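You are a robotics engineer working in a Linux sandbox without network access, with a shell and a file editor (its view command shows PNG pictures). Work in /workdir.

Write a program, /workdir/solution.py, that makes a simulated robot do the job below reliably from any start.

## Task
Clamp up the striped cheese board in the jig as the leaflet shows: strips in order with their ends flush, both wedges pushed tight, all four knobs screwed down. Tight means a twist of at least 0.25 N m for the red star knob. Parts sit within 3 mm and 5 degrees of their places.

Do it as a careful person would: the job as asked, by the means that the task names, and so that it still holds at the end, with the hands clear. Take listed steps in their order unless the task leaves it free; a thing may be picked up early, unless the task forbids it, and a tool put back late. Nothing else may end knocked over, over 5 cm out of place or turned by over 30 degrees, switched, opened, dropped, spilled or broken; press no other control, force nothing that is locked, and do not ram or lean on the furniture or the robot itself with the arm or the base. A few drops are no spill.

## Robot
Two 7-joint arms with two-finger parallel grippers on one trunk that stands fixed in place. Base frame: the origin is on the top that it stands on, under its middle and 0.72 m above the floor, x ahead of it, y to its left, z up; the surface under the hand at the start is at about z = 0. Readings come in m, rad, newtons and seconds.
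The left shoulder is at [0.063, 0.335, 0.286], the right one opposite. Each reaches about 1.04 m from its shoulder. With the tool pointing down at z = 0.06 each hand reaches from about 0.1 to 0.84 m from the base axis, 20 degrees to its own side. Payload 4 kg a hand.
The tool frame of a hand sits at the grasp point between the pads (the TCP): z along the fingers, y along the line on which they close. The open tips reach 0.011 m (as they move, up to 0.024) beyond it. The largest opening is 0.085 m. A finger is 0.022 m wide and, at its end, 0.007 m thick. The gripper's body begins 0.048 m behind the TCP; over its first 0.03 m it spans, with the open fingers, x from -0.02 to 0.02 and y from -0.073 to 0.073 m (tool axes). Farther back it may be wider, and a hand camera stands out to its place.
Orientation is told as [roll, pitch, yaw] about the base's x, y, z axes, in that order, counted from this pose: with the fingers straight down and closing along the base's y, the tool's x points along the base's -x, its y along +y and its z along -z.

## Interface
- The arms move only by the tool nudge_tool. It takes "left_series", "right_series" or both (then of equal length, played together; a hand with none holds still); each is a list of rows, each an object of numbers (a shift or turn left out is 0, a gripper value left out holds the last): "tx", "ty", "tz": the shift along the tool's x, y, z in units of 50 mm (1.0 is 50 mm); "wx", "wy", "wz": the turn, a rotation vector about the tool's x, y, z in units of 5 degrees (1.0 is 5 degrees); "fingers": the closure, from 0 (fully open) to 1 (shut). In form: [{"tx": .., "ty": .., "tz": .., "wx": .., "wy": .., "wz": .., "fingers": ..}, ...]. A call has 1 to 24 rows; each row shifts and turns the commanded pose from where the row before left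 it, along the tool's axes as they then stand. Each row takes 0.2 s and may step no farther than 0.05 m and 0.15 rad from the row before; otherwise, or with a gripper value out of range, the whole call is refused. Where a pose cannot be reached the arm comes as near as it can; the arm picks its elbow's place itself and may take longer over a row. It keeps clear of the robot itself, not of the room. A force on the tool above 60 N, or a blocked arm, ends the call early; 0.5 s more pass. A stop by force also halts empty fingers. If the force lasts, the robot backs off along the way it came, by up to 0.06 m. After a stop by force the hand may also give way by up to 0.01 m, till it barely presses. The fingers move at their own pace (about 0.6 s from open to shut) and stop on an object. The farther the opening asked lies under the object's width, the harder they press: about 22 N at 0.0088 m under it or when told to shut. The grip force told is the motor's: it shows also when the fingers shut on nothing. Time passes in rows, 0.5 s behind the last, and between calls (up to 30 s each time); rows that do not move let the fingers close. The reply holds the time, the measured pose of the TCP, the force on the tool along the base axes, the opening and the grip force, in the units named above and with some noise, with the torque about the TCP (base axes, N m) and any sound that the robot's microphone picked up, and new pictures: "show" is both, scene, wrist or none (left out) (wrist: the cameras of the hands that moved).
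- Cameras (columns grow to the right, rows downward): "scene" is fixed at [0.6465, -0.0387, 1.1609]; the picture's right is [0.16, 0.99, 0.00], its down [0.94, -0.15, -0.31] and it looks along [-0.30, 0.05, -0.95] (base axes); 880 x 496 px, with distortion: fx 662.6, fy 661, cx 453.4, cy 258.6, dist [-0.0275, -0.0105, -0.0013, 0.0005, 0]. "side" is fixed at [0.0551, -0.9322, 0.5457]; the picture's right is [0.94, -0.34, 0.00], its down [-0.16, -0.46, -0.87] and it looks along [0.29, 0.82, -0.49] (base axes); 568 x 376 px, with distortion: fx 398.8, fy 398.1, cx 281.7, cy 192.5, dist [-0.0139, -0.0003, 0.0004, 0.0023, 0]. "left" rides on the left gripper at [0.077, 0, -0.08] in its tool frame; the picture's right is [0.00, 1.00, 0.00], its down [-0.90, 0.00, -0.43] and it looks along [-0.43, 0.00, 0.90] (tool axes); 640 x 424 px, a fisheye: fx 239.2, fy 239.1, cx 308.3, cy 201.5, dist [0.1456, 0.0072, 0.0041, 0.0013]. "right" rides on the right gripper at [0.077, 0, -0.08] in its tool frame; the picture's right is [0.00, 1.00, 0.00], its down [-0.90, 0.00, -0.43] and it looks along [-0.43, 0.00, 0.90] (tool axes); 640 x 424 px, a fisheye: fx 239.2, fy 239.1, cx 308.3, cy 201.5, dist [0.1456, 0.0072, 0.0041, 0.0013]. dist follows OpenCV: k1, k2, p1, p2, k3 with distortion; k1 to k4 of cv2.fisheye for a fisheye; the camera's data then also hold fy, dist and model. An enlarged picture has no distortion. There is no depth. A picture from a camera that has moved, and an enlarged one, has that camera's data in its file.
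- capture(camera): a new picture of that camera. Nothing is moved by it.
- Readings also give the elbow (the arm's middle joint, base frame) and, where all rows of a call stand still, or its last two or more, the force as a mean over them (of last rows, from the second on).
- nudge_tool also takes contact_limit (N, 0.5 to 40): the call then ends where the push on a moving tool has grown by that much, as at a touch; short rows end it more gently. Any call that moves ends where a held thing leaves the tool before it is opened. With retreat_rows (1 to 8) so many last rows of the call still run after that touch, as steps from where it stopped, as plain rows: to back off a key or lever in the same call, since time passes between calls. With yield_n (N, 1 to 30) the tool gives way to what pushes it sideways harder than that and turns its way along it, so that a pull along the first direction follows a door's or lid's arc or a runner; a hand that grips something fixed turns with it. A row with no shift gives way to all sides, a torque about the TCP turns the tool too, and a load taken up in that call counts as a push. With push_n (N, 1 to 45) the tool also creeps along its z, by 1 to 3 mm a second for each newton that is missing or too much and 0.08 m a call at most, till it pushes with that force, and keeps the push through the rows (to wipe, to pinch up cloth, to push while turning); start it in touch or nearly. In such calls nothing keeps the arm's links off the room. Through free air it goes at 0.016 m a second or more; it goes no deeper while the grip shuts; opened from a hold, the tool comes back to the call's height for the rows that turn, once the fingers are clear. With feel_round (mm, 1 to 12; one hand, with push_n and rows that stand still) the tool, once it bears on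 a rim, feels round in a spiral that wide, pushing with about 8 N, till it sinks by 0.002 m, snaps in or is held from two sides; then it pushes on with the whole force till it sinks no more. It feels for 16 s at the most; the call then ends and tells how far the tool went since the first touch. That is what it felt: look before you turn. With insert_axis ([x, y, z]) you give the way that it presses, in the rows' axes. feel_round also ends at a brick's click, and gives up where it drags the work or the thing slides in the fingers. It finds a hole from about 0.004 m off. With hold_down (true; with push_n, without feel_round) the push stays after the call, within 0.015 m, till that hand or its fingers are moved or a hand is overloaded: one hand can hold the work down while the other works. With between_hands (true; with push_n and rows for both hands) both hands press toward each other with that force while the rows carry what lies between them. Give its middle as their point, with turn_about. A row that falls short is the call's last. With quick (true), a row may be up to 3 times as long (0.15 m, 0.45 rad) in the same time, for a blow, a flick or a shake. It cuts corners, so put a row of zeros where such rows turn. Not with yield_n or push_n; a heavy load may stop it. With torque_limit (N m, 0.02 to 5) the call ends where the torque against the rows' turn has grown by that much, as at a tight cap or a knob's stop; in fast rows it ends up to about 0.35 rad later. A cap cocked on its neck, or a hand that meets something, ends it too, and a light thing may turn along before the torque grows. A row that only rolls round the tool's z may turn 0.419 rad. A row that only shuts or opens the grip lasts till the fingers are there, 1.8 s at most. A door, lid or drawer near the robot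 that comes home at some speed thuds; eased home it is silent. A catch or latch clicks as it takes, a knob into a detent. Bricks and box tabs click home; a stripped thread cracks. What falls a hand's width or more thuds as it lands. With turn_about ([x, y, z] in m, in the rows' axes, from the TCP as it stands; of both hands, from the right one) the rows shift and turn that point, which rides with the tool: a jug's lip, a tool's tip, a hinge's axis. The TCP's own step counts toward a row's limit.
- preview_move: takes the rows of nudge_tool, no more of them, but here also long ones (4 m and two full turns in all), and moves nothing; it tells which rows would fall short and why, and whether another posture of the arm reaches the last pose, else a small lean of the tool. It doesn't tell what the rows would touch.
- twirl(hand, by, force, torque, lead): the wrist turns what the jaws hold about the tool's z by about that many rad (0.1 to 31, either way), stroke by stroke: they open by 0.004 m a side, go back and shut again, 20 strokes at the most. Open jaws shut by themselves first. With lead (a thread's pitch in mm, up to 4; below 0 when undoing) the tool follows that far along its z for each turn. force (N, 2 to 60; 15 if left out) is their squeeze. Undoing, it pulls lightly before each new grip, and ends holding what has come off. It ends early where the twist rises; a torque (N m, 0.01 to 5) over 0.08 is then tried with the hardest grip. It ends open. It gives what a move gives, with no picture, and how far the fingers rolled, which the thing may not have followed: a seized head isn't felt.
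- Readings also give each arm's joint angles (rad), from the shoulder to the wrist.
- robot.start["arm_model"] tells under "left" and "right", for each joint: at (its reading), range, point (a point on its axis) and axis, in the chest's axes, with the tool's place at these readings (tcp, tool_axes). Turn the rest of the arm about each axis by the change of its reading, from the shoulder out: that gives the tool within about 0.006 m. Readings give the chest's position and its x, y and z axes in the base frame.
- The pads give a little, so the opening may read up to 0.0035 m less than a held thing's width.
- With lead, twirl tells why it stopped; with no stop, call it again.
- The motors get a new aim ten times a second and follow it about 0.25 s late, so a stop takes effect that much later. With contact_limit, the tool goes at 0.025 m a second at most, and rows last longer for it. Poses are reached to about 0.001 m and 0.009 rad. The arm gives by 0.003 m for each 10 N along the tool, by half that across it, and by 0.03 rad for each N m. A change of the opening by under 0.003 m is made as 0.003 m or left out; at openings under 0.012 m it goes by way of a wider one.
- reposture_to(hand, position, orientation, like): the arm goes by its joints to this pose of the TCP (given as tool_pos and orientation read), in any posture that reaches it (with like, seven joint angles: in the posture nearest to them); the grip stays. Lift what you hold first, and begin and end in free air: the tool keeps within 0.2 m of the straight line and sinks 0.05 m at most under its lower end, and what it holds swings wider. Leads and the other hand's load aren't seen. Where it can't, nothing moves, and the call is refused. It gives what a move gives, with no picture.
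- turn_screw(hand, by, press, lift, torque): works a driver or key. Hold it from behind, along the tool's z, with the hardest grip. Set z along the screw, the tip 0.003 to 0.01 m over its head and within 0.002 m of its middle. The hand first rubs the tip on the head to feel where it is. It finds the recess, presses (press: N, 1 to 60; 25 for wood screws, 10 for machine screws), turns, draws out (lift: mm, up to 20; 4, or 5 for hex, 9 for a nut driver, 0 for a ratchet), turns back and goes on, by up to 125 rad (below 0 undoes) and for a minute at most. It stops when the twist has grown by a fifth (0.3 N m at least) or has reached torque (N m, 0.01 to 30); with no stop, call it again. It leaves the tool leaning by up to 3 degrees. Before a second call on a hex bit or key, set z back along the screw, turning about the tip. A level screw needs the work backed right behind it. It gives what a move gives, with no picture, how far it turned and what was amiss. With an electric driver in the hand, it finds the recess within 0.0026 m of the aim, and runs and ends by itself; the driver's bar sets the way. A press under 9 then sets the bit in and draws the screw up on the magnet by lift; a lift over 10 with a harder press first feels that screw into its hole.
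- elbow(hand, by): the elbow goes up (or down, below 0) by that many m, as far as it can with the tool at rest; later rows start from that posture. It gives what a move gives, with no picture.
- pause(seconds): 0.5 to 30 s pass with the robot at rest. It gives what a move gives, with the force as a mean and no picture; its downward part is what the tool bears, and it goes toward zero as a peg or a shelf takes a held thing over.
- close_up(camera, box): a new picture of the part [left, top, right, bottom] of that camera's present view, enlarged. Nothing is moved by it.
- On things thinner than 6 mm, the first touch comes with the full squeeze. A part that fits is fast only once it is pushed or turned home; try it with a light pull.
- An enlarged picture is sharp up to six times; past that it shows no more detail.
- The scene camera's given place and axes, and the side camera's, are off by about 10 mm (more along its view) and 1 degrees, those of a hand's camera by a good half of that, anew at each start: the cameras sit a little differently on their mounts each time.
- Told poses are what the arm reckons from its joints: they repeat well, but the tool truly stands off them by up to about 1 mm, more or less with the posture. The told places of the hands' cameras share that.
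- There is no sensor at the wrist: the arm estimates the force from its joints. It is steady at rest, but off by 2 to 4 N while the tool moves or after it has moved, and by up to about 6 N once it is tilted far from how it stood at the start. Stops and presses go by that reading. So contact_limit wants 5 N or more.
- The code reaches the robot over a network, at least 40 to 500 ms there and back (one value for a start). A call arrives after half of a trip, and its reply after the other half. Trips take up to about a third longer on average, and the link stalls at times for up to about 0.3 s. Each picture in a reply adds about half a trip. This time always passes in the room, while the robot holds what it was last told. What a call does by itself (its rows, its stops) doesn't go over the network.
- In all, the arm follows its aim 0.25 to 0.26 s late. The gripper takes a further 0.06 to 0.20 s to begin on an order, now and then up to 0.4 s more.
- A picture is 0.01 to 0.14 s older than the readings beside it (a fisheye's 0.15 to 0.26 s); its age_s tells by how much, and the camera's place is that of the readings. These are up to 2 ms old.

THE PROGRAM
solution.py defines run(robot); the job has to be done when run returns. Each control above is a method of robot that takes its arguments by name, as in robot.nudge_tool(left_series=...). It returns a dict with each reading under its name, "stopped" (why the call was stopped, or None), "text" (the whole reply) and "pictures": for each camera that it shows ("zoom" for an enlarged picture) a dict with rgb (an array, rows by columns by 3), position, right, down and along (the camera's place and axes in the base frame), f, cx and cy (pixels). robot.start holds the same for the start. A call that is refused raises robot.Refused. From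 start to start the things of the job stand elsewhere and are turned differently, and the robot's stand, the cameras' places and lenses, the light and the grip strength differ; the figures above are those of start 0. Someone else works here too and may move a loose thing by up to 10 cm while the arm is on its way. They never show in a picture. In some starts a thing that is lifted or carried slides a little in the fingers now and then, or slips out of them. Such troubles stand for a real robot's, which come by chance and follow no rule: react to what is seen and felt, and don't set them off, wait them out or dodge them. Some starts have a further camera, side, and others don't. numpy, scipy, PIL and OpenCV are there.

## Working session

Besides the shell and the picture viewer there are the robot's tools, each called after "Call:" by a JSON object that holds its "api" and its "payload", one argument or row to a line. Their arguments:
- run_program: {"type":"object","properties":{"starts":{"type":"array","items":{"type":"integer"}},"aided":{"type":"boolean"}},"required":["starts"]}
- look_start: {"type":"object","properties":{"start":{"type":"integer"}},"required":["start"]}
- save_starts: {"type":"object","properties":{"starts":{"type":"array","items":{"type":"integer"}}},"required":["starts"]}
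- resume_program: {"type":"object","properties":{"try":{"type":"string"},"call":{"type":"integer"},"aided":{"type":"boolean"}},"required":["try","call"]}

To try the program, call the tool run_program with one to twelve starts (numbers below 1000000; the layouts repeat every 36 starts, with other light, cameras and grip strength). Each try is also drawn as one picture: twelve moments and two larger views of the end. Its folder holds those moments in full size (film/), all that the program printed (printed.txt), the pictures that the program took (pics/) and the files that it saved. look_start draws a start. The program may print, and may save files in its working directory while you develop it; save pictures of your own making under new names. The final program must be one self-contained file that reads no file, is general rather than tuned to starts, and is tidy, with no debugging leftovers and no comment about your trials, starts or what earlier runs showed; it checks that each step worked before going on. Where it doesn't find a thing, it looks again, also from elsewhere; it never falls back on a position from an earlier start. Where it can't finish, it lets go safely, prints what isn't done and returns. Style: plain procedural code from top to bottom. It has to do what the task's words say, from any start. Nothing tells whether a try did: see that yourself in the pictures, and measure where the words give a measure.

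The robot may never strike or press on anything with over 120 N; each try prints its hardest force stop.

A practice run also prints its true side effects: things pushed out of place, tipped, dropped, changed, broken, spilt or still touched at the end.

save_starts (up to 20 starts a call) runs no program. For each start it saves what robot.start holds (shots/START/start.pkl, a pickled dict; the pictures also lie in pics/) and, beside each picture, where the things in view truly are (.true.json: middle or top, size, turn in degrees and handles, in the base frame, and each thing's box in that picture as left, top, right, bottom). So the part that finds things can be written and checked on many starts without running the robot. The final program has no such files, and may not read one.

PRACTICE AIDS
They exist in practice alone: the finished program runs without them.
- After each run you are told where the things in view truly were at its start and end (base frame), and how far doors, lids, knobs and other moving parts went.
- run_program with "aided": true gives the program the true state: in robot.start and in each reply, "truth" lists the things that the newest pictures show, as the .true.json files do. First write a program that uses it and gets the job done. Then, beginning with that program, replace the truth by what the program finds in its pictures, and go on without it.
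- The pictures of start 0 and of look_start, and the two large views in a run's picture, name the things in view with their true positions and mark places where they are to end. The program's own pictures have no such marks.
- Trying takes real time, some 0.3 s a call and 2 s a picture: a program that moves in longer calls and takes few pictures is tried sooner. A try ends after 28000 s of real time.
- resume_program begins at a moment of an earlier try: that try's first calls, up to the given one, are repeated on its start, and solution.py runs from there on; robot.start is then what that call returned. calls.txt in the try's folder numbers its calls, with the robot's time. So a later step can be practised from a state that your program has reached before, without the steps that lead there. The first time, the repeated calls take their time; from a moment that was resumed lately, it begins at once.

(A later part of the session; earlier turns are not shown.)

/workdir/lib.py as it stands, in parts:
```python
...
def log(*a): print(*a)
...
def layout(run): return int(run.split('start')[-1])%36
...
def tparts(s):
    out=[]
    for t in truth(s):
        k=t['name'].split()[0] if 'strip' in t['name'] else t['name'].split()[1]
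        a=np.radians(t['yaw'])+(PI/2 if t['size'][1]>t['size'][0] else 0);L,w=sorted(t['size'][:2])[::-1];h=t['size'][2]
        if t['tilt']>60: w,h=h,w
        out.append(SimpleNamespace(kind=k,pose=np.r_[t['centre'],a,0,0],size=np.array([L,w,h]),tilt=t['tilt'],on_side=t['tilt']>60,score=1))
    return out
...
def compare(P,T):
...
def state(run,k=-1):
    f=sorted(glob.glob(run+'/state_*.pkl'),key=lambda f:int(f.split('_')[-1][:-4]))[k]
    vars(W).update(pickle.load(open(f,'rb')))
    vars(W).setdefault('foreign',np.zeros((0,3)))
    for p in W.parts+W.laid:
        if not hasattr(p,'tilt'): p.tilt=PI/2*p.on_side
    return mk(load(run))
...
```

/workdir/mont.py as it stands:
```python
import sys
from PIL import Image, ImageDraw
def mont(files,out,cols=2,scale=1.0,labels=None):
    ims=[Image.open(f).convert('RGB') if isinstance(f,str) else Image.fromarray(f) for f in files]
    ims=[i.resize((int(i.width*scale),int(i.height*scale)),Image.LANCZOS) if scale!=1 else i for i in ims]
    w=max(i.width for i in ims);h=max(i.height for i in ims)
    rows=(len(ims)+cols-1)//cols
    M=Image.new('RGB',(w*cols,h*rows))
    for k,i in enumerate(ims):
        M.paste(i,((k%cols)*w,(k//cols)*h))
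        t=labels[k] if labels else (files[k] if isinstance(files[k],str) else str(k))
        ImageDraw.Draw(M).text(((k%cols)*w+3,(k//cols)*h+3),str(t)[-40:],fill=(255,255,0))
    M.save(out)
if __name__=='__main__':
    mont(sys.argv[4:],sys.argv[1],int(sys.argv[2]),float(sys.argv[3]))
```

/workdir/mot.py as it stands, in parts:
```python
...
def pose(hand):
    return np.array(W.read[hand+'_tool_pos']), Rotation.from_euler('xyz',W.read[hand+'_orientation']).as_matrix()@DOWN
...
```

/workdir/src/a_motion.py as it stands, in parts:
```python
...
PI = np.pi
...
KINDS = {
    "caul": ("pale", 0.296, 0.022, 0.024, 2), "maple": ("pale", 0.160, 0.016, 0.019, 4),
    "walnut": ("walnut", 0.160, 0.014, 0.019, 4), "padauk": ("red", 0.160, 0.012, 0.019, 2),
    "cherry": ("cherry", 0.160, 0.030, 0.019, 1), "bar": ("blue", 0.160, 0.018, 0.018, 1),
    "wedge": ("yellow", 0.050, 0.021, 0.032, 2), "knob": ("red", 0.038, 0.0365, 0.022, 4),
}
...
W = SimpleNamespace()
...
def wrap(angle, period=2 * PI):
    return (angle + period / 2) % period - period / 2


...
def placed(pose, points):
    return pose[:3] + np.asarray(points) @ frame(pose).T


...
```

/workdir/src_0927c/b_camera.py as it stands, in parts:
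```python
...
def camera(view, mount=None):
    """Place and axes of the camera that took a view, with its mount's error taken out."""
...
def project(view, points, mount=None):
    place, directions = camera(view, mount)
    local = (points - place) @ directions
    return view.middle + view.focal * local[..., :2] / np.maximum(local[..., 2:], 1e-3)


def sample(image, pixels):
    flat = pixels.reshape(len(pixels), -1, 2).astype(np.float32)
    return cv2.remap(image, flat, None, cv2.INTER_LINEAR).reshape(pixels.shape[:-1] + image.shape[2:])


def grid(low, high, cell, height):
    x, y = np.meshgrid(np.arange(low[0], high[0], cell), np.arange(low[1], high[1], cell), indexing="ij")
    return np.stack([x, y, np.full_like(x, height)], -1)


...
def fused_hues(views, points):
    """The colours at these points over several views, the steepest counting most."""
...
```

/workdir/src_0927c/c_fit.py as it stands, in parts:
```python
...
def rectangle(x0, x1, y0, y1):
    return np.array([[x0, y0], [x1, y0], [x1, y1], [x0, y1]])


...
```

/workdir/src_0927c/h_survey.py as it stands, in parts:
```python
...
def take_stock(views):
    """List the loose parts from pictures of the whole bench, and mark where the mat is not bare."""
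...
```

```bash
cd /workdir && cat src/j_lay.py src/m_run.py src/z_dev.py
```

```text
# ---------------------------------------------------------------- the strips and the bar


def strip_home(index):
    widths = [KINDS[kind][2] for kind in ORDER]
    return np.r_[0, FENCE - sum(widths[:index]) - widths[index] / 2, FLOOR + KINDS[ORDER[index]][3] / 2, 0, 0, 0]


def record(part, place):
    part.pose = chain(W.jig["left"], place)
    W.laid.append(part)


def seen_in_jig(part, view, spread):
    """Where a view shows a part that has been put in, in the jig's frame; None where it does not show it."""
    jig, seen = jig_in(view), new_part(part.kind, np.zeros(6))
    seen.pose, quality, _ = fit([view], halved(part_edges(seen)), chain(jig, within(part.pose, W.jig["left"])), spread)
    log('seen', part.kind, within(seen.pose, jig) * 1000, '%.2f %.2f' % (quality, top_colour(seen, [view])))  # DEV
    return within(seen.pose, jig) if quality > 0.25 and top_colour(seen, [view]) > 0.3 else None


def view_over(x, y):
    """A picture from over a point of the jig, by the hand that gets there most easily."""
    poses = [(hand, for_arm(hand, chain(chain(W.jig[hand], np.r_[x, y, 0.135, yaw, 0, 0]), np.r_[0.055, 0, 0, 0, 0, 0])))
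             for hand in OTHER for yaw in (PI / 2, -PI / 2)]
    for hand, pose in sorted(poses, key=lambda way: strain(*way) + np.abs(way[1] - W.aim[way[0]]) @ [3, 3, 3, 0.1, 0, 0]):
        if travel(hand, pose, opening=0.085):
            return snap(hand)
    raise RuntimeError("the jig is out of reach")


def give_up_on(part):
    """Count a part as loose again."""
    log('GIVE UP ON', part.kind)  # DEV
    drop_from(W.laid, part)
    W.stale = True


def put_strip(kind, home):
    """Set a strip down beside the pack, with its end at the stop where that reaches so far; gives the strip."""
    if kind == "bar":
        goal = home + [0, -0.0105, 0.0045, 0, 0, 0]
    else:
        goal = home + [-0.005 if home[1] > -0.045 else -0.003, -0.018, 0, 0, 0, 0]
    hand, pose, jig = bring(kind, goal, 0.045)
    if hand is None or not set_down(hand, pose, 0.0 if kind == "bar" else 0.006):
        return None
    if home[1] > -0.045 and not slide_held(hand, 0.011 * frame(jig)[:, 0], 5):
        return None
    part = release(hand)
    part.pose = chain(W.jig["left"], np.r_[0, goal[1], home[2:]])
    W.parts.append(part)
    move(hand, raised(W.aim[hand], 0.05))
    return part


def lies_ready(part, kind, home):
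    """Whether a loose part is of this kind and stands on the jig's floor where a push brings it home."""
    off = within(part.pose, W.jig["left"]) - home
    return (part.kind == kind and not part.tilt and -0.02 < off[0] < 0.002 + 0.02 * (kind == "bar") and -0.05 < off[1] < 0.003
            and abs(off[2]) < 0.003 and abs(wrap(off[3], PI)) < 0.15)


def lay_strip(index):
    """Put the next strip into the jig and push it up against the pack."""
    kind, home = ORDER[index], strip_home(index)
    ready = [part for part in strays() if lies_ready(part, kind, home) and not part.pushed]
    part = ready[0] if ready and len(strays()) == 1 else put_strip(kind, home)
    if part is None:
        return
    for _ in range(2):
        now = within(part.pose, W.jig["left"])
        gap = home[1] - now[1] + 0.05 * abs(wrap(now[3], PI))
        tip = np.r_[now[0], home[1] - gap - part.size[1] / 2 - 0.015, FLOOR + 0.003, PI / 2, 0, 0]
        hand, came = push(part, tip, np.array([0, gap + 0.004, 0]), 0.085, 7)
        if came is None:
            part.pushed = True
            return
        part.pose = chain(W.jig["left"], home + [now[0], 0, 0, 0, 0, 0])
        seen = seen_in_jig(part, snap(hand), [0.003, 0.0025, 0.0004, 0.01, 0.002, 0.002])
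        if seen is None or abs(came - gap - 0.0037) > 0.0025:
            break
        part.pose = chain(W.jig["left"], seen)
        if abs(seen[1] - home[1]) < 0.002 and abs(wrap(seen[3], PI)) < 0.015 and make_flush(part, home, seen):
            drop_from(W.parts, part)
            record(part, home)
            return
    log('NOT HOME', kind)  # DEV
    W.stale = True


def make_flush(part, home, seen):
    """Push a strip along where its ends stand out; False where they still do."""
    for _ in range(3):
        if seen is None or abs(seen[0]) < 0.0015:
            break
        end = np.sign(seen[0])
        part.pose = chain(W.jig["left"], home + [seen[0], 0, 0, 0, 0, 0])
        tip = np.r_[seen[0] + end * 0.096, home[1] - 0.002, 0.031, 0, 0, 0]
        free = part.kind == "bar"
        hand, came = push(part, tip, np.array([-end * (0.005 + abs(seen[0])), 0, 0]), 0.0, 6, bears=not free)
        if came is None:
            break
        part.pose = chain(W.jig["left"], home)
        seen = seen_in_jig(part, snap(hand), [0.003, 0.001, 0.0004, 0.004, 0.002, 0.002])
    return seen is not None and abs(seen[0]) < 0.0025


# ---------------------------------------------------------------- the wedges


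def wedge_place(end, distance, gap=0.0):
    """A wedge that comes from one end of the jig, with its flank along the bar."""
    bar = strip_home(len(ORDER) - 1)
    return np.r_[end * distance, bar[1] - 0.009 - 0.0082 - gap, FLOOR + 0.016, TAPER if end < 0 else PI - TAPER, 0, 0]


def drive(hand, goal):
    """Push the held wedge along the bar until the hand has truly come to the goal, against the arm's give."""
    heading = np.r_[frame(W.jig[hand])[:, 0], 0, 0, 0]
    going = move(hand, goal, step=0.002, contact_limit=15, settle=1)
    for _ in range(4):
        short = (goal - measured(hand)) @ heading
        log('drive %.1f' % (short * 1000), W.read[hand + '_contact_force'])  # DEV
        if abs(short) < 0.0003 or not going:
            break
        going = move(hand, W.aim[hand] + 0.9 * short * heading, step=0.002, contact_limit=15, settle=1)
    move(hand, W.aim[hand] + 0.6 * ((measured(hand) - W.aim[hand]) @ heading) * heading)


def insert_wedge(end):
    """Set a wedge down behind the bar and push it in between the bar and its peg."""
    hand, pose, jig = bring("wedge", wedge_place(end, 0.055, 0.002), 0.045)
    if hand is None or not set_down(hand, pose):
        return
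    pose[2] = measured(hand)[2] + 0.0005
    move(hand, raised(pose, 0.001), pose + np.r_[frame(jig) @ [-end * 0.02, 0.0015, 0], 0, 0, 0], step=0.004)
    drive(hand, pose + np.r_[frame(jig) @ [-end * (0.055 - WEDGE_IN), 0.002, 0], 0, 0, 0])
    if holding(hand):
        record(release(hand, 0.008), wedge_place(end, WEDGE_IN))
    move(hand, raised(W.aim[hand], HOVER))


def shift_wedge(part, by):
    """Take hold of a wedge that is in, and move it along the bar."""
    plan = choose([part], None, across=False)
    if plan is None:
        return
    hand, _, hold, opening = plan
    pose = for_arm(hand, chain(chain(W.jig[hand], within(part.pose, W.jig["left"])), hold))
    if travel(hand, raised(pose, HOVER), opening=opening) and move(hand, raised(pose, 0.02)) and touch_down(hand, pose):
        move(hand, opening=0.0)
        along = frame(W.jig[hand])[:, 0]
        drive(hand, W.aim[hand] + np.r_[along * (by + (measured(hand) - W.aim[hand])[:3] @ along), 0, 0, 0])
        move(hand, opening=opening)
    move(hand, raised(W.aim[hand], HOVER))


def tighten_wedges():
    """Look at the wedges and the bar, and put right what is not in its place; False where a wedge is not there."""
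    bar, wedges = W.laid[11], W.laid[12:14]
    for _ in range(7):
        view = view_over(0, -0.085)
        places = [seen_in_jig(part, view, [0.003, 0.001, 0.0005, 0.02, 0.005, 0.005]) for part in wedges]
        for part, place in zip(wedges, places):
            if place is None:
                give_up_on(part)
                return False
            part.pose = chain(W.jig["left"], wedge_place(np.sign(place[0]), abs(place[0])))
        seen = seen_in_jig(bar, view, [0.003, 0.001, 0.0004, 0.004, 0.002, 0.002])
        errors = [np.copysign(WEDGE_IN, place[0]) - place[0] for place in places]
        worst = np.argmax(np.abs(errors))
        if seen is not None and abs(seen[0]) > 0.002:
            make_flush(bar, strip_home(11), seen)
        elif abs(errors[worst]) > 0.0009:
            shift_wedge(wedges[worst], errors[worst])
        else:
            return True
    if abs(errors[worst]) > 0.002:
        raise RuntimeError("the wedges do not come tight")
    return True


# ---------------------------------------------------------------- the cauls and the knobs


def creep_to(hand, pose):
    """Come to a pose more exactly than one move does, each time from the same side; gives what had to be added to the order."""
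    extra, error = np.zeros((2, 6))
    for _ in range(4):
        extra += error * [0.5, 0.5, 0, 0.5, 0.5, 0.5]
        detour = pose + extra + [0.003, 0.003, 0.005, 0.025, 0, 0]
        move(hand, detour, detour, pose + extra, settle=1)
        error = pose - measured(hand)
        log('creep', error * 1000)  # DEV
        if np.abs(error[:2]).max() < 0.0005 and abs(error[3]) < 0.0025:
            break
    return extra


def lower_onto(hand, pose, slack):
    """Lower the held part over its studs, and feel for them where it stays higher than the slack; gives how high it stays."""
    touch_down(hand, raised(pose, -0.004))
    log('onto', (measured(hand) - pose) * 1000, W.read[hand + '_contact_force'])  # DEV
    if holding(hand) and measured(hand)[2] > pose[2] + slack:
        move(hand, push_n=8, feel_round=5)
        W.aim[hand] = measured(hand)
        log('felt', (measured(hand) - pose) * 1000, W.read[hand + '_contact_force'])  # DEV
    return measured(hand)[2] - pose[2]


def take_back(hand):
    """Lift a part that has not gone on, and put it down for a new hold."""
    move(hand, raised(W.aim[hand], 0.03), step=0.004)
    set_aside(hand)


def press_on(part, x, y, top, limit):
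    """Come down on a part with the shut fingers; gives how far over the expected top they bear, and less than zero where it is not there."""
    came = push(part, np.r_[x, y, top + 0.044, 0, 0, 0], np.array([0, 0, -0.044]), 0.0, limit)[1]
    return np.inf if came is None else 0.044 - came


def press_caul(part, x):
    """Press on a caul at either end in turn; True once both ends lie on the strips."""
    down = []
    while down[-2:] != [True, True] and len(down) < 6:
        down.append(abs(press_on(part, x, 0.105 * (-1) ** len(down), PACK + 0.024, 18)) < 0.003)
    return down[-2:] == [True, True]


def fit_caul(end):
    """Lower a caul over a pair of studs."""
    home = np.r_[end * STUD_X, 0, PACK + 0.012, PI / 2, 0, 0]
    hand, pose, _ = bring("caul", home, 0.052)
    if hand is None:
        return
    part = W.held[hand]
    height = lower_onto(hand, pose + creep_to(hand, raised(pose, 0.045)), 0.004)
    if holding(hand) and height > 0.021:
        take_back(hand)
        return
    if holding(hand):
        release(hand, 0.012)
    record(part, home)
    move(hand, raised(W.aim[hand], HOVER), settle=1)
    seen = seen_in_jig(part, snap(hand), [0.001, 0.001, 0.004, 0.004, 0.02, 0.002])
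    if (seen is None or height > 0.003 or seen[2] + STUD_Y * abs(seen[4]) > home[2] + 0.0035) and not press_caul(part, home[0]):
        give_up_on(part)


def screw(hand, by):
    """Turn the knob that lies between the fingers; True where it came tight."""
    stopped = call("twirl", hand=hand, by=by, force=15, torque=TORQUE, lead=1.25)["stopped"]
    W.aim[hand] = for_arm(hand, measured(hand))
    log('twirl', W.read['text'].splitlines()[-3:], within(W.aim[hand], W.jig[hand])[:3] * 1000, opening_of(hand))  # DEV
    return "twist" in (stopped or "")


def over_knob(hand, place, yaw):
    """The pose of a hand that has a knob between its fingers, at a place in the jig."""
    return np.r_[placed(W.jig[hand], place[:3] + [0, 0, 0.02]), yaw, 0, 0]


def run_down(hand, part):
    """Turn a knob that lies between the open fingers until it twice bears the torque, and feel whether it is down on the caul."""
    home, tight = within(part.pose, W.jig["left"]), []
    while tight[-2:] != [True, True] and len(tight) < 10 and opening_of(hand) > 0.03:
        touch_down(hand, over_knob(hand, home, W.aim[hand][3]), 15)
        tight.append(screw(hand, 31))
    move(hand, opening=0.055)
    move(hand, raised(W.aim[hand], HOVER))
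    rest(hand)
    height = press_on(part, home[0], home[1], home[2] + 0.011, 6)
    part.tight = tight[-2:] == [True, True] and abs(height) < 0.003
    if height < -0.004:
        give_up_on(part)


def fit_knob(home):
    """Put a knob on a stud and run it down to the caul."""
    hand, pose, jig = bring("knob", home, 0.03)
    if hand is None:
        return
    part = W.held[hand]
    pose = np.r_[placed(jig, home[:3]) - turn([0, 0, pose[3]]) @ part.grip[:3], pose[3], 0, 0]
    move(hand, raised(pose, 0.021), settle=1)
    if lower_onto(hand, pose, 0.01) > 0.0118:
        take_back(hand)
    if holding(hand):
        W.held[hand] = None
        record(part, home)
        screw(hand, 5)
        run_down(hand, part)


def tighten_knob(part):
    """Try a knob once more with the torque, as its neighbour may have eased it."""
    home = within(part.pose, W.jig["left"])
    poses = [(hand, over_knob(hand, home, bearing(hand, part.pose) - PI)) for hand in OTHER]
    part.tight = False
    for hand, pose in sorted(poses, key=lambda way: strain(*way)):
        if travel(hand, raised(pose, HOVER), opening=0.055) and move(hand, raised(pose, 0.03)) and touch_down(hand, pose):
            run_down(hand, part)
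            return
        move(hand, np.r_[W.aim[hand][:2], max(W.aim[hand][2], pose[2] + HOVER), W.aim[hand][3:]])


# ---------------------------------------------------------------- the job


def begin(robot):
    W.robot, W.read = robot, robot.start
    W.aim, W.mount = {hand: np.zeros(6) for hand in OTHER}, {hand: np.zeros(6) for hand in OTHER}
    W.white, W.held = {hand: np.ones(3) for hand in OTHER}, {hand: None for hand in OTHER}
    W.jig, W.parts, W.laid, W.failed, W.surveys, W.stale = {}, [], [], [], 0, False
    W.furniture, W.foreign = np.zeros((2, 0, 3))
    W.aim = {hand: measured(hand) for hand in OTHER}


def raise_arms():
    for hand in ("right", "left"):
        move(hand, np.r_[min(W.aim[hand][0], 0.42), W.aim[hand][1], max(W.aim[hand][2], 0.34), W.aim[hand][3:]], opening=0.085)
        straighten(hand)


def free_stud():
    """The place for the next knob, in crosswise order."""
    places = [np.r_[end * STUD_X, side * STUD_Y, PACK + 0.024 + 0.011, 0, 0, 0] for end, side in ((1, 1), (-1, -1), (1, -1), (-1, 1))]
    return next(place for place in places if all(np.linalg.norm(part.pose[:3] - placed(W.jig["left"], place[:3])) > 0.01 for part in W.laid))


def next_step():
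    """Put in the next part that the leaflet shows."""
    if W.stale:
        survey()
    count = len(W.laid)
    if count < 12:
        lay_strip(count)
    elif count < 14:
        insert_wedge(1 if count == 13 and within(W.laid[12].pose, W.jig["left"])[0] < 0 else -1)
        if len(W.laid) == 14:
            tighten_wedges()
    elif count < 16:
        fit_caul(1 if count == 14 else -1)
    elif count < 20:
        fit_knob(free_stud())
        if len(W.laid) == 20:
            for knob in W.laid[16:]:
                tighten_knob(knob)
    else:
        tighten_knob(next(knob for knob in W.laid[16:] if not knob.tight))


def not_done():
    """The steps of the leaflet that are still open."""
    steps = [f"{kind} strip {i + 1}" for i, kind in enumerate(ORDER[:-1])] + ["pressure bar"]
    steps += [f"{kind} {i + 1}" for kind in ("wedge", "caul", "knob") for i in range(KINDS[kind][4])]
    return steps[len(W.laid):] + [f"tightening knob {i + 1}" for i, knob in enumerate(W.laid[16:]) if not knob.tight]


def let_go(hand):
    """Put down what the hand still holds: on the mat where there is room, else on whatever lies under it."""
    try:
        set_aside(hand)
    except RuntimeError:
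        touch_down(hand, W.aim[hand] * [1, 1, 0, 1, 1, 1])
        release(hand, 0.01)
        move(hand, raised(W.aim[hand], HOVER))


def run(robot):
    begin(robot)
    try:
        if not resumed(robot):  # DEV
            raise_arms()
            first_survey()
        fewest, tries = len(not_done()), 0
        while not_done():
            checkpoint()  # DEV
            if len(W.laid) >= LAST < 20: break  # DEV
            next_step()
            fewest, tries = min(fewest, len(not_done())), 0 if len(not_done()) < fewest else tries + 1
            if tries > 12:
                raise RuntimeError("the next step does not succeed")
        checkpoint()  # DEV
    except (RuntimeError, robot.Refused) as reason:
        print("Stopped:", reason)
    for hand in OTHER:
        let_go(hand)
        rest(hand)
    print("Not done: " + ", ".join(not_done()) if not_done() else "The board is clamped up.")


import pickle, time, traceback, os, glob
np.set_printoptions(precision=3, suppress=True, linewidth=220)
DEV = SimpleNamespace(calls=0, pics=[], t0=time.time(), last=-1, file=None)


def log(*words):
    if DEV.file is None:
        DEV.file = open("log.txt", "w")
    words = [np.round(w, 1) if isinstance(w, np.ndarray) and w.dtype.kind == 'f' and np.abs(w).max() > 7 else w for w in words]
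    print("%d %.0fs" % (DEV.calls, W.read["time_s"]), *words, file=DEV.file, flush=True)


def note(name, arguments):
    DEV.calls += 1
    why = W.read["stopped"]
    extra = [line for line in W.read["text"].splitlines() if line.startswith(("sound", "heard", "microphone"))]
    if (why and "as was asked" not in why and "twist" not in why) or extra:
        log("STOP", name, why, extra)


def keep(hand, picture, box):
    DEV.calls += 1
    import inspect
    tag = inspect.stack()[2].function
    held = W.held[hand]
    DEV.pics.append(dict(tag="%d %s" % (DEV.calls, tag), hand=hand, pose=measured(hand), width=opening_of(hand), q=W.read[hand + "_joint angles"],
                         grip=held and (held.kind, held.grip.copy(), held.tilt), laid=len(W.laid),
                         pic={**picture, "rgb": cv2.imencode(".jpg", picture["rgb"], [1, 97, cv2.IMWRITE_JPEG_SAMPLING_FACTOR, cv2.IMWRITE_JPEG_SAMPLING_FACTOR_444])[1]}))


def checkpoint():
    if DEV.calls != DEV.last:
        DEV.last = DEV.calls
        log("== CHECKPOINT", len(W.laid), "real %.0f" % (time.time() - DEV.t0), np.round([W.read[h + "_joint angles"][2] for h in OTHER], 2))
        pickle.dump({k: v for k, v in vars(W).items() if k not in ("robot", "read")}, open("state_%d.pkl" % DEV.calls, "wb"))
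        pickle.dump(DEV.pics, open("d.pkl", "wb"))


def resumed(robot):
    if robot.start["time_s"] < 1:
        return False
    def off(f):
        aim = pickle.load(open(f, "rb"))["aim"]
        stamp = [l for l in open(os.path.dirname(f) + "/log.txt") if l.startswith(f.split("_")[-1][:-4] + " ") and "CHECKPOINT" in l][0]
        return abs(float(stamp.split()[1][:-1]) - robot.start["time_s"]) + 1000 * sum(np.abs(aim[h][:3] - robot.start[h + "_tool_pos"]).sum() for h in OTHER)
    file = min(RESUME, key=off)
    print("resumed", file[13:], "%.1f" % off(file))
    vars(W).update(pickle.load(open(file, "rb")))
    W.robot, W.read = robot, robot.start
    vars(W).setdefault("foreign", np.zeros((0, 3)))
    for part in W.parts + W.laid:
        if not hasattr(part, "tilt"): part.tilt = PI / 2 * part.on_side
        vars(part).setdefault("tight", False)
    DEV.calls = int(file.split("_")[-1][:-4])
    return True


plain_run = run


def run(robot):
    try:
        plain_run(robot)
    except Exception:
        log(traceback.format_exc())
        print(traceback.format_exc()[-600:])
    pickle.dump(DEV.pics, open("d.pkl", "wb"))
    print("time %.0f real %.0f" % (W.read["time_s"], time.time() - DEV.t0), W.surveys, "surveys")
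```

```bash
cd /workdir && cat lib.py ed.py show.py t10.py t14.py exp.py; ls runs | tail -30
```

```text
import glob,re,pickle,os,time,sys
import numpy as np
np.set_printoptions(precision=3,suppress=True,linewidth=200)
for f in sorted(glob.glob('/workdir/src/[a-w]_*.py')): exec(compile(open(f).read(),f,'exec'))
from ld import load
from mont import mont
from tr import truth
def log(*a): print(*a)
def mk(D):
    V=[]
    for d in D:
        v=make_view(d['hand'],d['pic'],d['pose'],d.get('width',0.085));v.tag=d['tag'];v.pose=d['pose'];v.d=d;V.append(v)
    return V
def views_of(run,cal=True):
    D=load(run);W.mount={h:np.zeros(6) for h in OTHER}
    if cal and os.path.exists(run+'/mount.pkl'): W.mount=pickle.load(open(run+'/mount.pkl','rb'))
    return mk(D)
def layout(run): return int(run.split('start')[-1])%36
RUNS=sorted(glob.glob('runs/011_start*'),key=layout)
def draw(view,pieces,pose,img=None,col=(255,0,255),k=1):
    img=cv2.resize(view.rgb,None,fx=k,fy=k,interpolation=cv2.INTER_CUBIC) if img is None else img
    ends=placed(pose,pieces[:,:2]);sight=camera(view)[0]-ends.mean(1)
    ok=np.sum(pieces[:,2]@frame(pose).T*sight,1)>0
    for a,b in (project(view,ends)[ok]+0.5)*k-0.5:
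        if np.abs([a,b]).max()<1e4: cv2.line(img,tuple(np.int32(a*16)),tuple(np.int32(b*16)),col,1,cv2.LINE_AA,4)
    return img
def tparts(s):
    out=[]
    for t in truth(s):
        k=t['name'].split()[0] if 'strip' in t['name'] else t['name'].split()[1]
        a=np.radians(t['yaw'])+(PI/2 if t['size'][1]>t['size'][0] else 0);L,w=sorted(t['size'][:2])[::-1];h=t['size'][2]
        if t['tilt']>60: w,h=h,w
        out.append(SimpleNamespace(kind=k,pose=np.r_[t['centre'],a,0,0],size=np.array([L,w,h]),tilt=t['tilt'],on_side=t['tilt']>60,score=1))
    return out
PAL=np.array([(0,90,50),(110,110,140),(255,255,200),(200,160,200),(130,75,40),(255,0,0),(255,150,150),(255,150,40),(255,255,0),(60,110,255)])
def setup(run):
    V=views_of(run);W.white=pickle.load(open(run+'/white.pkl','rb'));W.jig=pickle.load(open(run+'/jig.pkl','rb'))
    for h in OTHER: W.white.setdefault(h,W.white['left']);W.jig.setdefault(h,W.jig['left'])
    W.foreign=np.zeros((0,3));W.laid=[];W.failed=[];W.surveys=0;W.held={h:None for h in OTHER}
    W.leaflet=fit([v for v in V if v.tag=='sv' and v.place[0]>0.4],edges(rectangle(0,0.297,-0.21,0.21),0,None,[0,2,3]),chain(W.jig["left"],np.r_[0.196,0,0,0,-np.radians(70),0]),[0.008,0.008,1e-4,0.03,0.02,1e-4])[0]
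    W.furniture=furniture_points()
    return V
def compare(P,T):
    out=[];T=list(T)
    for p in P:
        if p.kind=='knob': out.append('k%.2f'%p.score+('TILT%.1f'%p.tilt if p.tilt else ''));continue
        c=[q for q in T if q.kind==p.kind and np.linalg.norm(q.pose[:2]-p.pose[:2])<0.015]
        if not c: out.append('FALSE %s %s %.2f'%(p.kind,p.pose[:4],p.score));continue
        q=c[0];T=[x for x in T if x is not q];e=p.pose-q.pose;e[3]=wrap(e[3],PI)
        if np.abs(e[:3]).max()>0.003 or abs(e[3])>0.04 or bool(p.tilt)!=(q.tilt>60): out.append('%s %s side%d/%d %.2f'%(p.kind,(e*1000).round().astype(int).tolist(),bool(p.tilt),q.tilt,p.score))
    return out,'MISS',[(q.kind,q.pose[:2]) for q in T]
def state(run,k=-1):
    f=sorted(glob.glob(run+'/state_*.pkl'),key=lambda f:int(f.split('_')[-1][:-4]))[k]
    vars(W).update(pickle.load(open(f,'rb')))
    vars(W).setdefault('foreign',np.zeros((0,3)))
    for p in W.parts+W.laid:
        if not hasattr(p,'tilt'): p.tilt=PI/2*p.on_side
    return mk(load(run))
def own_view(view):
    own=SimpleNamespace(**vars(view));pose=view.pose
    own.place,own.axes,own.known=(view.place-pose[:3])@frame(pose),frame(pose).T@view.axes,(None,None);return own
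def sub(f,a,b):
    f='/workdir/src/'+f if not f.startswith('/') else f
    s=open(f).read(); assert s.count(a)==1,(f,a,s.count(a)); open(f,'w').write(s.replace(a,b))
def fn(f,name,new):
    """replace a top-level function"""
    import re
    f='/workdir/src/'+f;s=open(f).read()
    m=re.search(r'^def %s\(.*?(?=\n\n\n|\n?\Z)'%name,s,re.S|re.M);assert m,(f,name)
    open(f,'w').write(s[:m.start()]+new.strip('\n')+s[m.end():])
"""show.py run call,call,... [cols] [scale]: the pictures taken at these call numbers"""
import sys,glob
from mont import mont
from ld import load
D=load(sorted(glob.glob('runs/'+sys.argv[1]))[-1]);want=sys.argv[2].split(',')
D=[d for d in D if any(d['tag'].split()[0]==w or (not w.isdigit() and w in d['tag']) for w in want)]
mont([d['pic']['rgb'] for d in D],'v/a.png',int(sys.argv[3]) if len(sys.argv)>3 else 3,float(sys.argv[4]) if len(sys.argv)>4 else 0.8,labels=[d['tag'] for d in D])
from lib import *
import lib;lib.log=lambda *a: print(*a) if a[0]=="lies" and a[2].max()>0.5 and a[2].argmax() else None
runs={}
for r in sorted(glob.glob('runs/01[2-9]_start*')):
    if len(glob.glob(r+'/state_*'))and os.path.exists(r+'/d.pkl') and open(r+'/log.txt').readline().split()[1] in ['%ds'%k for k in range(60)]: runs[r.split('start')[1]]=r
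print(runs.keys())
def one(run):
    V=state(run,0);W.laid=[];W.surveys=0
    n=int(sorted(glob.glob(run+'/state_*.pkl'),key=lambda f:int(f.split('_')[-1][:-4]))[0].split('_')[-1][:-4])
    V=[v for v in V if int(v.tag.split()[0])<=n and abs(v.place[2]-0.394)<0.012 and abs(wrap(v.pose[3]-PI))<0.2]
    t=time.time();take_stock(V)
    print(run[5:],len(V),'%.1fs'%(time.time()-t),*compare(W.parts,tparts(layout(run))),{k:round(float(min([top_colour(p,best_views(V,p.pose,4)) for p in W.parts if p.kind==k]+[9])),2) for k in ('maple','caul','knob','walnut','padauk','cherry')},flush=True)
from multiprocessing import Pool
cv2.setNumThreads(1)
Pool(2).map(one,list(runs.values()),1)
"""t14.py (run lastcall kind x y)...: survey views of a point, their hues, and what the finder makes of it"""
from lib import *
import lib;lib.log=lambda *a:None
ims=[];lab=[]
for arg in sys.argv[1:]:
    run,last,kind,x,y=arg.split(',');last=int(last);c=np.array([float(x),float(y),0.019])
    V=[v for v in state('runs/'+run) if last-32<=int(v.tag.split()[0])<=last and 'view_from' in v.tag]
    B=best_views(V,c,4)
    plane=grid(c[:2]-0.1,c[:2]+0.1,0.002,0.022);sh=fused_hues(V,plane)
    for v in B[:3]:
        ims.append(cv2.resize(sample(v.rgb,project(v,grid(c[:2]-0.1,c[:2]+0.1,0.001,0.022))),(200,200)));lab.append(run[-2:]+' '+v.tag[:4])
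    while len(ims)%4!=3: ims.append(np.zeros((200,200,3),np.uint8));lab.append('')
    ims.append(cv2.resize(np.uint8(sh@PAL),(200,200),interpolation=cv2.INTER_NEAREST));lab.append(kind)
    print(run,len(V),len(B),W.white,'rgb',[sample(v.rgb,project(v,c[None,None]))[0,0] for v in B])
    for g in guesses(kind,plane,sh)[:3]:
        p=refine(kind,g,0.0035*(kind in ORDER),best_views(V,g,4));print('  ',g[:4],p.pose[:4],'%.2f col %.2f'%(p.score,top_colour(p,B)),p.tilt,is_rail(p))
mont(ims,'v/a.png',4,1.0,labels=lab)
"""exp.py statefile: build with the experiment in exp_body.py as run"""
import sys,subprocess
subprocess.run(['python','build.py','20',*sys.argv[1:]])
open('solution.py','a').write('''
def plain_run(robot):
    resumed(robot)
    for h in OTHER: W.aim[h]=for_arm(h,measured(h))
    def tell(tag,h):
        log(tag,(within(measured(h),W.jig[h])*1000).round(1),W.read[h+'_contact_force'],W.read[h+'_ft_torque'],opening_of(h),W.read['stopped'] and W.read['stopped'][:70])
'''+''.join('    '+l for l in open('exp_body.py')))
019_start12
019_start16
019_start29
019_start34
019_start4
020_start34
021_start34
022_start34
023_start34
024_start34
025_start34
026_start34
027_start34
028_start34
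029_start34
030_start34
031_start34
032_start34
033_start36
033_start37
033_start38
033_start39
033_start40
033_start41
033_start42
033_start43
033_start44
033_start45
033_start46
033_start47
```

```bash
cd /workdir && cp -r src src_0927d && for s in 41 44 45; do echo == $s; grep -n "stock\|SURVEY\|NOT HOME\|grip" runs/033_start$s/log.txt | cut -c1-150 | head -40; done; cat ld.py tr.py; nproc
```

```text
== 41
10:63 110s stock 19 of 20 min 0.42404017 []
15:69 126s grip walnut 14.0 for 14.0 28.1 [ 0.356  0.055 -0.53  -2.661  2.    -0.   ]
29:96 165s grip maple 16.0 for 16.0 28.3 [ 0.3    0.09   0.323  2.114  0.    -0.   ]
43:124 206s grip padauk 12.0 for 12.0 28.2 [-0.022 -0.494  0.018  2.014  2.    -3.   ]
57:151 250s grip maple 16.0 for 16.0 28.0 [-0.116  0.285 -0.625  0.675 -4.     2.   ]
71:176 283s grip walnut 14.0 for 14.0 27.2 [ 0.025 -0.064 -0.63  -3.507  0.    -0.   ]
85:203 326s grip cherry 30.0 for 30.0 27.5 [-0.228 -0.003 -0.113  2.24  -2.    -3.   ]
99:230 364s grip walnut 14.0 for 14.0 28.0 [-0.407  0.2    0.199  4.065 -2.     5.   ]
117:265 416s grip maple 16.0 for 16.0 27.6 [-0.313 -0.128 -0.147 -5.132 -2.     2.   ]
139:306 473s grip padauk 12.0 for 12.0 27.8 [ 0.307 -0.429  0.146  5.557  2.     0.   ]
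153:333 514s grip maple 16.0 for 16.0 27.6 [ 0.156  0.601 -0.426  3.705 -2.     0.   ]
164:352 541s SURVEY
169:382 582s stock 8 of 12 min 0.5870818510163842 []
171:382 582s SURVEY
175:412 646s stock 8 of 11 min 0.5201796927443917 []
177:412 646s SURVEY
182:442 705s stock 8 of 11 min 0.5393107867754727 []
184:442 705s SURVEY
189:472 762s stock 8 of 11 min 0.5379056929606432 []
191:472 762s SURVEY
196:502 826s stock 8 of 14 min 0.5107605718710989 []
198:502 826s SURVEY
203:532 882s stock 9 of 12 min 0.3317189 []
205:532 882s SURVEY
210:562 934s stock 8 of 11 min 0.572943823800826 []
212:562 934s SURVEY
217:592 995s stock 9 of 13 min 0.33092406 []
221:598 1025s grip walnut 14.0 for 14.0 27.9 [ 0.291 -0.144 -0.729  0.835  2.    -1.   ]
226:599 1026s SURVEY
231:629 1066s stock 9 of 13 min 0.34301427 []
233:629 1066s SURVEY
238:659 1123s stock 8 of 11 min 0.5373679073248503 []
240:659 1123s SURVEY
245:689 1186s stock 8 of 12 min 0.49547702762365026 []
247:689 1186s SURVEY
252:719 1244s stock 9 of 12 min 0.3004596 []
== 44
8:63 119s stock 17 of 17 min 0.38832100937327674 [('maple', array([0.623, 0.406, 0.008, 3.11 , 0.   , 0.   ]))]
13:69 136s grip walnut 14.0 for 14.0 25.9 [ 0.038 -0.246 -0.629 -1.628  2.     0.   ]
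27:96 177s grip maple 16.0 for 16.0 26.0 [-0.4    0.258  0.324 -0.93  -0.    -2.   ]
41:123 221s grip padauk 12.0 for 12.0 25.8 [-0.098  0.193 -0.383  4.681 -2.     2.   ]
55:148 258s grip maple 16.0 for 16.0 25.8 [ 0.088  0.015 -0.137  1.693  1.     2.   ]
60:149 259s SURVEY
63:180 305s stock 16 of 19 min 0.30449554 [('maple', array([ 0.263, -0.179,  0.013,  0.211, -0.064,  0.003]))]
67:186 331s grip maple 16.0 for 16.0 25.7 [-0.426 -0.065 -0.077  1.287  2.    -0.   ]
81:211 368s grip walnut 14.0 for 14.0 25.7 [-0.144  0.143 -0.498  2.137 -0.     0.   ]
95:238 410s grip cherry 30.0 for 30.0 25.8 [-0.033  0.127 -0.112  0.841  2.     0.   ]
109:263 446s grip walnut 14.0 for 14.0 26.3 [-0.316 -0.103 -0.029  0.633 -2.    -2.   ]
123:290 491s grip maple 14.0 for 16.0 25.8 [ 0.075  0.326 -0.576 -1.525 -2.     2.   ]
125:292 494s SURVEY
129:322 542s stock 12 of 15 min 0.41107135788475624 [('maple', array([ 0.263, -0.179,  0.013,  0.209, -0.064, -0.012]))]
133:328 576s grip maple 16.0 for 16.0 26.2 [ 0.161  0.024 -0.577 -4.623  0.    -0.   ]
147:355 619s grip padauk 12.0 for 12.0 25.9 [ 0.487 -0.013 -0.182 -0.433 -0.     4.   ]
161:383 666s grip maple 19.2 for 19.0 25.9 [ 0.572 -0.188 -0.178  4.574  0.     3.   ]
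174:414 719s SURVEY
177:444 766s stock 8 of 13 min 0.36755276 []
179:444 766s SURVEY
182:474 826s stock 8 of 11 min 0.3740880755452515 []
184:474 826s SURVEY
187:504 893s stock 8 of 12 min 0.3512075 []
189:504 893s SURVEY
192:534 952s stock 8 of 13 min 0.33983615 []
194:534 952s SURVEY
197:564 1015s stock 8 of 9 min 0.34000713 []
199:564 1015s SURVEY
209:593 1078s stock 9 of 14 min 0.4109183410109432 []
211:593 1078s SURVEY
214:623 1145s stock 7 of 12 min 0.4116495455403374 []
216:623 1145s SURVEY
219:653 1208s stock 8 of 10 min 0.35284248 []
221:653 1208s SURVEY
224:683 1275s stock 9 of 13 min 0.37573817 []
226:683 1275s SURVEY
229:713 1342s stock 8 of 14 min 0.36563164 []
231:713 1342s SURVEY
234:743 1401s stock 9 of 10 min 0.36516106 []
236:743 1401s SURVEY
== 45
10:63 110s stock 18 of 19 min 0.5174183985391663 []
15:69 132s grip walnut 14.0 for 14.0 30.1 [-0.295  0.139 -0.43   1.753  2.     2.   ]
29:94 166s grip maple 15.8 for 16.0 29.9 [-0.451 -0.003 -0.477 -0.456 -3.    -1.   ]
47:129 218s grip padauk 11.9 for 12.0 29.9 [-0.372 -0.226  0.146 -0.733  0.    -0.   ]
61:156 258s grip maple 15.8 for 16.0 30.0 [-0.141  0.299  0.022  0.183  0.    -0.   ]
75:183 297s grip walnut 14.0 for 14.0 29.7 [ 0.002 -0.208 -0.33  -3.838 -2.     0.   ]
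89:208 331s grip cherry 29.9 for 30.0 29.8 [-0.097 -0.072  0.088 -0.531 -0.    -3.   ]
103:235 369s grip walnut 14.0 for 14.0 30.3 [-0.174 -0.175 -0.13  -4.226  0.    -3.   ]
118:262 407s SURVEY
123:292 447s stock 12 of 15 min 0.3017689284520935 []
125:292 447s SURVEY
129:322 507s stock 12 of 16 min 0.33819254234496715 []
131:322 507s SURVEY
136:352 570s stock 12 of 16 min 0.31247841048825353 []
138:352 570s SURVEY
143:382 633s stock 11 of 12 min 0.4939059478055174 []
145:382 633s SURVEY
149:412 692s stock 11 of 14 min 0.4770894240624577 []
151:412 692s SURVEY
156:442 750s stock 12 of 16 min 0.40797654 []
160:448 782s grip maple 15.8 for 16.0 30.1 [ 0.194 -0.98  -0.176 -2.561  1.     3.   ]
174:475 822s grip padauk 11.9 for 12.0 30.1 [ 0.101  0.427 -0.383  0.937  0.     4.   ]
185:494 847s SURVEY
190:524 885s stock 10 of 12 min 0.5281494880951229 []
192:524 885s SURVEY
196:554 953s stock 11 of 13 min 0.3293107412687916 []
198:554 953s SURVEY
203:584 1014s stock 10 of 12 min 0.5297825816891913 []
205:584 1014s SURVEY
210:614 1073s stock 10 of 12 min 0.5128780201770251 []
212:614 1073s SURVEY
216:644 1141s stock 11 of 14 min 0.3285223972461555 []
218:644 1141s SURVEY
223:674 1199s stock 11 of 13 min 0.3312031939685646 []
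225:674 1199s SURVEY
230:704 1258s stock 10 of 12 min 0.5376578982081657 []
232:704 1258s SURVEY
236:734 1321s stock 11 of 14 min 0.3262574 []
238:734 1321s SURVEY
243:764 1379s stock 10 of 13 min 0.5139959295687621 []
import pickle,cv2,glob,numpy as np
def load(run):
    D=pickle.load(open(run+'/d.pkl','rb'))
    for d in D:
        if d['pic']['rgb'].ndim<3: d['pic']['rgb']=cv2.imdecode(d['pic']['rgb'],1)
    return D
import json,glob,pickle,numpy as np
def truth(s):
    T={}
    for f in glob.glob(f'shots/{s}/pics/*.true.json'):
        for t in json.load(open(f))['things']:
            T[(t['name'],tuple(t.get('centre',t.get('top',[]))))]=t
    return list(T.values())
def start(s): return pickle.load(open(f'shots/{s}/start.pkl','rb'))
2
```

```bash
cd /workdir && cat > t17.py <<'EOF'
"""t17.py glob [every]: redo the surveys of runs offline"""
from lib import *
import lib;lib.log=lambda *a:None
def jobs(run):
    L=open(run+'/log.txt').read().splitlines();out=[];began=0
    for l in L:
        if ' SURVEY' in l: began=int(l.split()[0])
        if ' stock ' in l: out.append((run,began,int(l.split()[0])))
    return out
def setting(job):
    run,a,b=job
    fs=sorted(glob.glob(run+'/state_*.pkl'),key=lambda f:int(f.split('_')[-1][:-4]));ns=[int(f.split('_')[-1][:-4]) for f in fs]
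    k=max([i for i,n in enumerate(ns) if n<=a]+[0])
    V=state(run,k)
    if a==0: W.laid=[];W.surveys=0;W.parts=[]
    V=[v for v in V if a<int(v.tag.split()[0])<=b and 'view_from' in v.tag and (a or (abs(v.place[2]-0.394)<0.012 and abs(wrap(v.pose[3]-PI))<0.2) or abs(wrap(v.pose[3]-PI))<0.12 and v.place[2]>0.345)]
    return V
def one(job):
    run,a,b=job;V=setting(job)
    t=time.process_time();take_stock(V)
    lack={k:KINDS[k][4]-sum(p.kind==k for p in W.parts+W.laid) for k in KINDS}
    o=[x for x in compare(W.parts,tparts(layout(run)))[0] if not x.startswith('k0') or 'TILT' in x]
    print(run[5:],b,len(V),'%.0fs'%(time.process_time()-t),'lack',{k:n for k,n in lack.items() if n},o,'min %.2f'%min([p.score for p in W.parts]+[9]),flush=True)
if __name__=='__main__':
    from multiprocessing import Pool
    cv2.setNumThreads(1)
    J=[];most=int(sys.argv[2]) if len(sys.argv)>2 else 4
    for r in sorted(glob.glob('runs/'+sys.argv[1])):
        if os.path.exists(r+'/d.pkl') and glob.glob(r+'/state_*'): J+=jobs(r)[:most]
    Pool(2).map(one,J,1)
EOF
time OMP_NUM_THREADS=1 python t17.py '033_*' 4 2>&1 | sort | cut -c1-250
```

```text
033_start36 63 11 9s lack {} ['maple [0, -1, -2, -7, 0, 21] side1/0 0.55'] min 0.54
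033_start37 129 10 11s lack {} ['FALSE maple [ 0.467 -0.34   0.009  1.464] 0.62'] min 0.39
033_start37 63 11 7s lack {} [] min 0.39
033_start38 393 10 16s lack {} ['FALSE walnut [ 0.349 -0.035  0.027  0.001] 0.58'] min 0.54
033_start38 63 11 7s lack {} [] min 0.51
033_start39 63 11 8s lack {} [] min 0.43
033_start40 411 10 18s lack {} [] min 0.46
033_start40 449 10 24s lack {} ['bar [-3, -10, -3, -20, 0, 49] side0/25 0.57'] min 0.44
033_start40 63 11 10s lack {} ['bar [1, 0, -3, 2, 0, -389] side0/25 0.61', 'maple [1, -1, -1, 3, 58, 76] side1/3 0.57'] min 0.44
033_start41 382 10 21s lack {'walnut': 1, 'wedge': 1} [] min 0.59
033_start41 412 10 24s lack {'walnut': 1, 'wedge': 1} [] min 0.53
033_start41 442 10 24s lack {'walnut': 1, 'wedge': 1} [] min 0.54
033_start41 63 11 10s lack {'walnut': 1} [] min 0.43
033_start42 440 10 24s lack {} [] min 0.44
033_start42 470 10 21s lack {} [] min 0.39
033_start42 500 10 29s lack {} [] min 0.42
033_start42 63 11 12s lack {} ['maple [1, -1, -1, -2, 60, 6] side1/3 0.53', 'maple [2, 0, -2, 11, 0, -23] side1/0 0.52'] min 0.42
033_start43 363 10 20s lack {} ['walnut [-1, 3, 2, -2, 0, 48] side0/90 0.46'] min 0.46
033_start43 515 10 23s lack {} ['FALSE wedge [ 0.239 -0.306  0.011  2.364] 0.56', 'caul [4, -7, 21, 5, 19, 15] side0/0 0.53'] min 0.45
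033_start43 559 10 25s lack {} ['FALSE wedge [ 0.172 -0.138  0.016  1.492] 0.68'] min 0.45
033_start43 63 11 8s lack {} ['maple [-2, 0, -2, 0, 0, 1] side1/0 0.51'] min 0.44
033_start44 180 10 20s lack {'walnut': 1} ['maple [0, -7, -2, 19, -64, 3] side1/4 0.55', 'FALSE maple [0.622 0.404 0.009 3.112] 0.49'] min 0.32
033_start44 322 10 23s lack {'walnut': 1} ['maple [0, -7, -2, 17, -64, -12] side1/4 0.57', 'caul [5, 7, 23, -7, -18, 65] side0/0 0.45'] min 0.41
033_start44 444 10 22s lack {'walnut': 1} [] min 0.30
033_start44 63 11 12s lack {'walnut': 1} ['FALSE maple [ 0.623  0.405  0.009 -0.032] 0.48'] min 0.30
033_start45 292 10 23s lack {'maple': 2} [] min 0.55
033_start45 322 10 19s lack {'maple': 1} ['FALSE maple [ 0.74  -0.566  0.009  1.543] 0.33'] min 0.33
033_start45 352 10 22s lack {'maple': 1} ['FALSE maple [0.615 0.239 0.009 0.057] 0.31'] min 0.31
033_start45 63 11 11s lack {'maple': 2} [] min 0.50
033_start46 620 10 21s lack {} [] min 0.43
033_start46 63 11 10s lack {} [] min 0.41
033_start47 63 11 11s lack {} [] min 0.49
real	5m14.197s
user	9m49.581s
sys	0m25.545s
```

```bash
cd /workdir && cat > t18.py <<'EOF'
"""t18.py run,call ...: top-down mosaic of a survey, hues, found parts"""
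from t17 import *
ims=[];lab=[]
for arg in sys.argv[1:]:
    run,b=arg.split(',');job=[j for j in jobs('runs/'+run) if j[2]==int(b)][0];V=setting(job);take_stock(V)
    jig=W.jig['left'];plane=grid([0.05,jig[1]-0.68],[0.8,jig[1]+0.54],0.0015,0.02)
    best=np.zeros(plane.shape[:2]);img=np.zeros(plane.shape[:2]+(3,),np.uint8)
    for v in V:
        s=camera(v)[0]-plane;st=s[...,2]/np.linalg.norm(s,axis=-1)*(sample(v.clear,project(v,plane))>0.99)
        m=st>best;img[m]=sample(v.rgb,project(v,plane))[m];best=np.maximum(best,st)
    hue=np.uint8(fused_hues(V,plane)@PAL)
    for p in W.parts:
        c=(placed(p.pose,np.c_[rectangle(-.5,.5,-.5,.5)*p.size[:2],np.zeros(4)])-plane[0,0])[:,1::-1]/0.0015
        cv2.polylines(hue,[np.int32(c)],True,(0,0,0),1);cv2.putText(hue,p.kind[:3],tuple(np.int32(c[0])),0,0.4,(255,0,255),1)
    ims+=[img,hue];lab+=[arg,'']
mont(ims,'v/a.png',2,1.0,labels=lab)
EOF
python t18.py 033_start41,382 033_start45,292 2>&1 | tail -3
```

```text
(no output)
```

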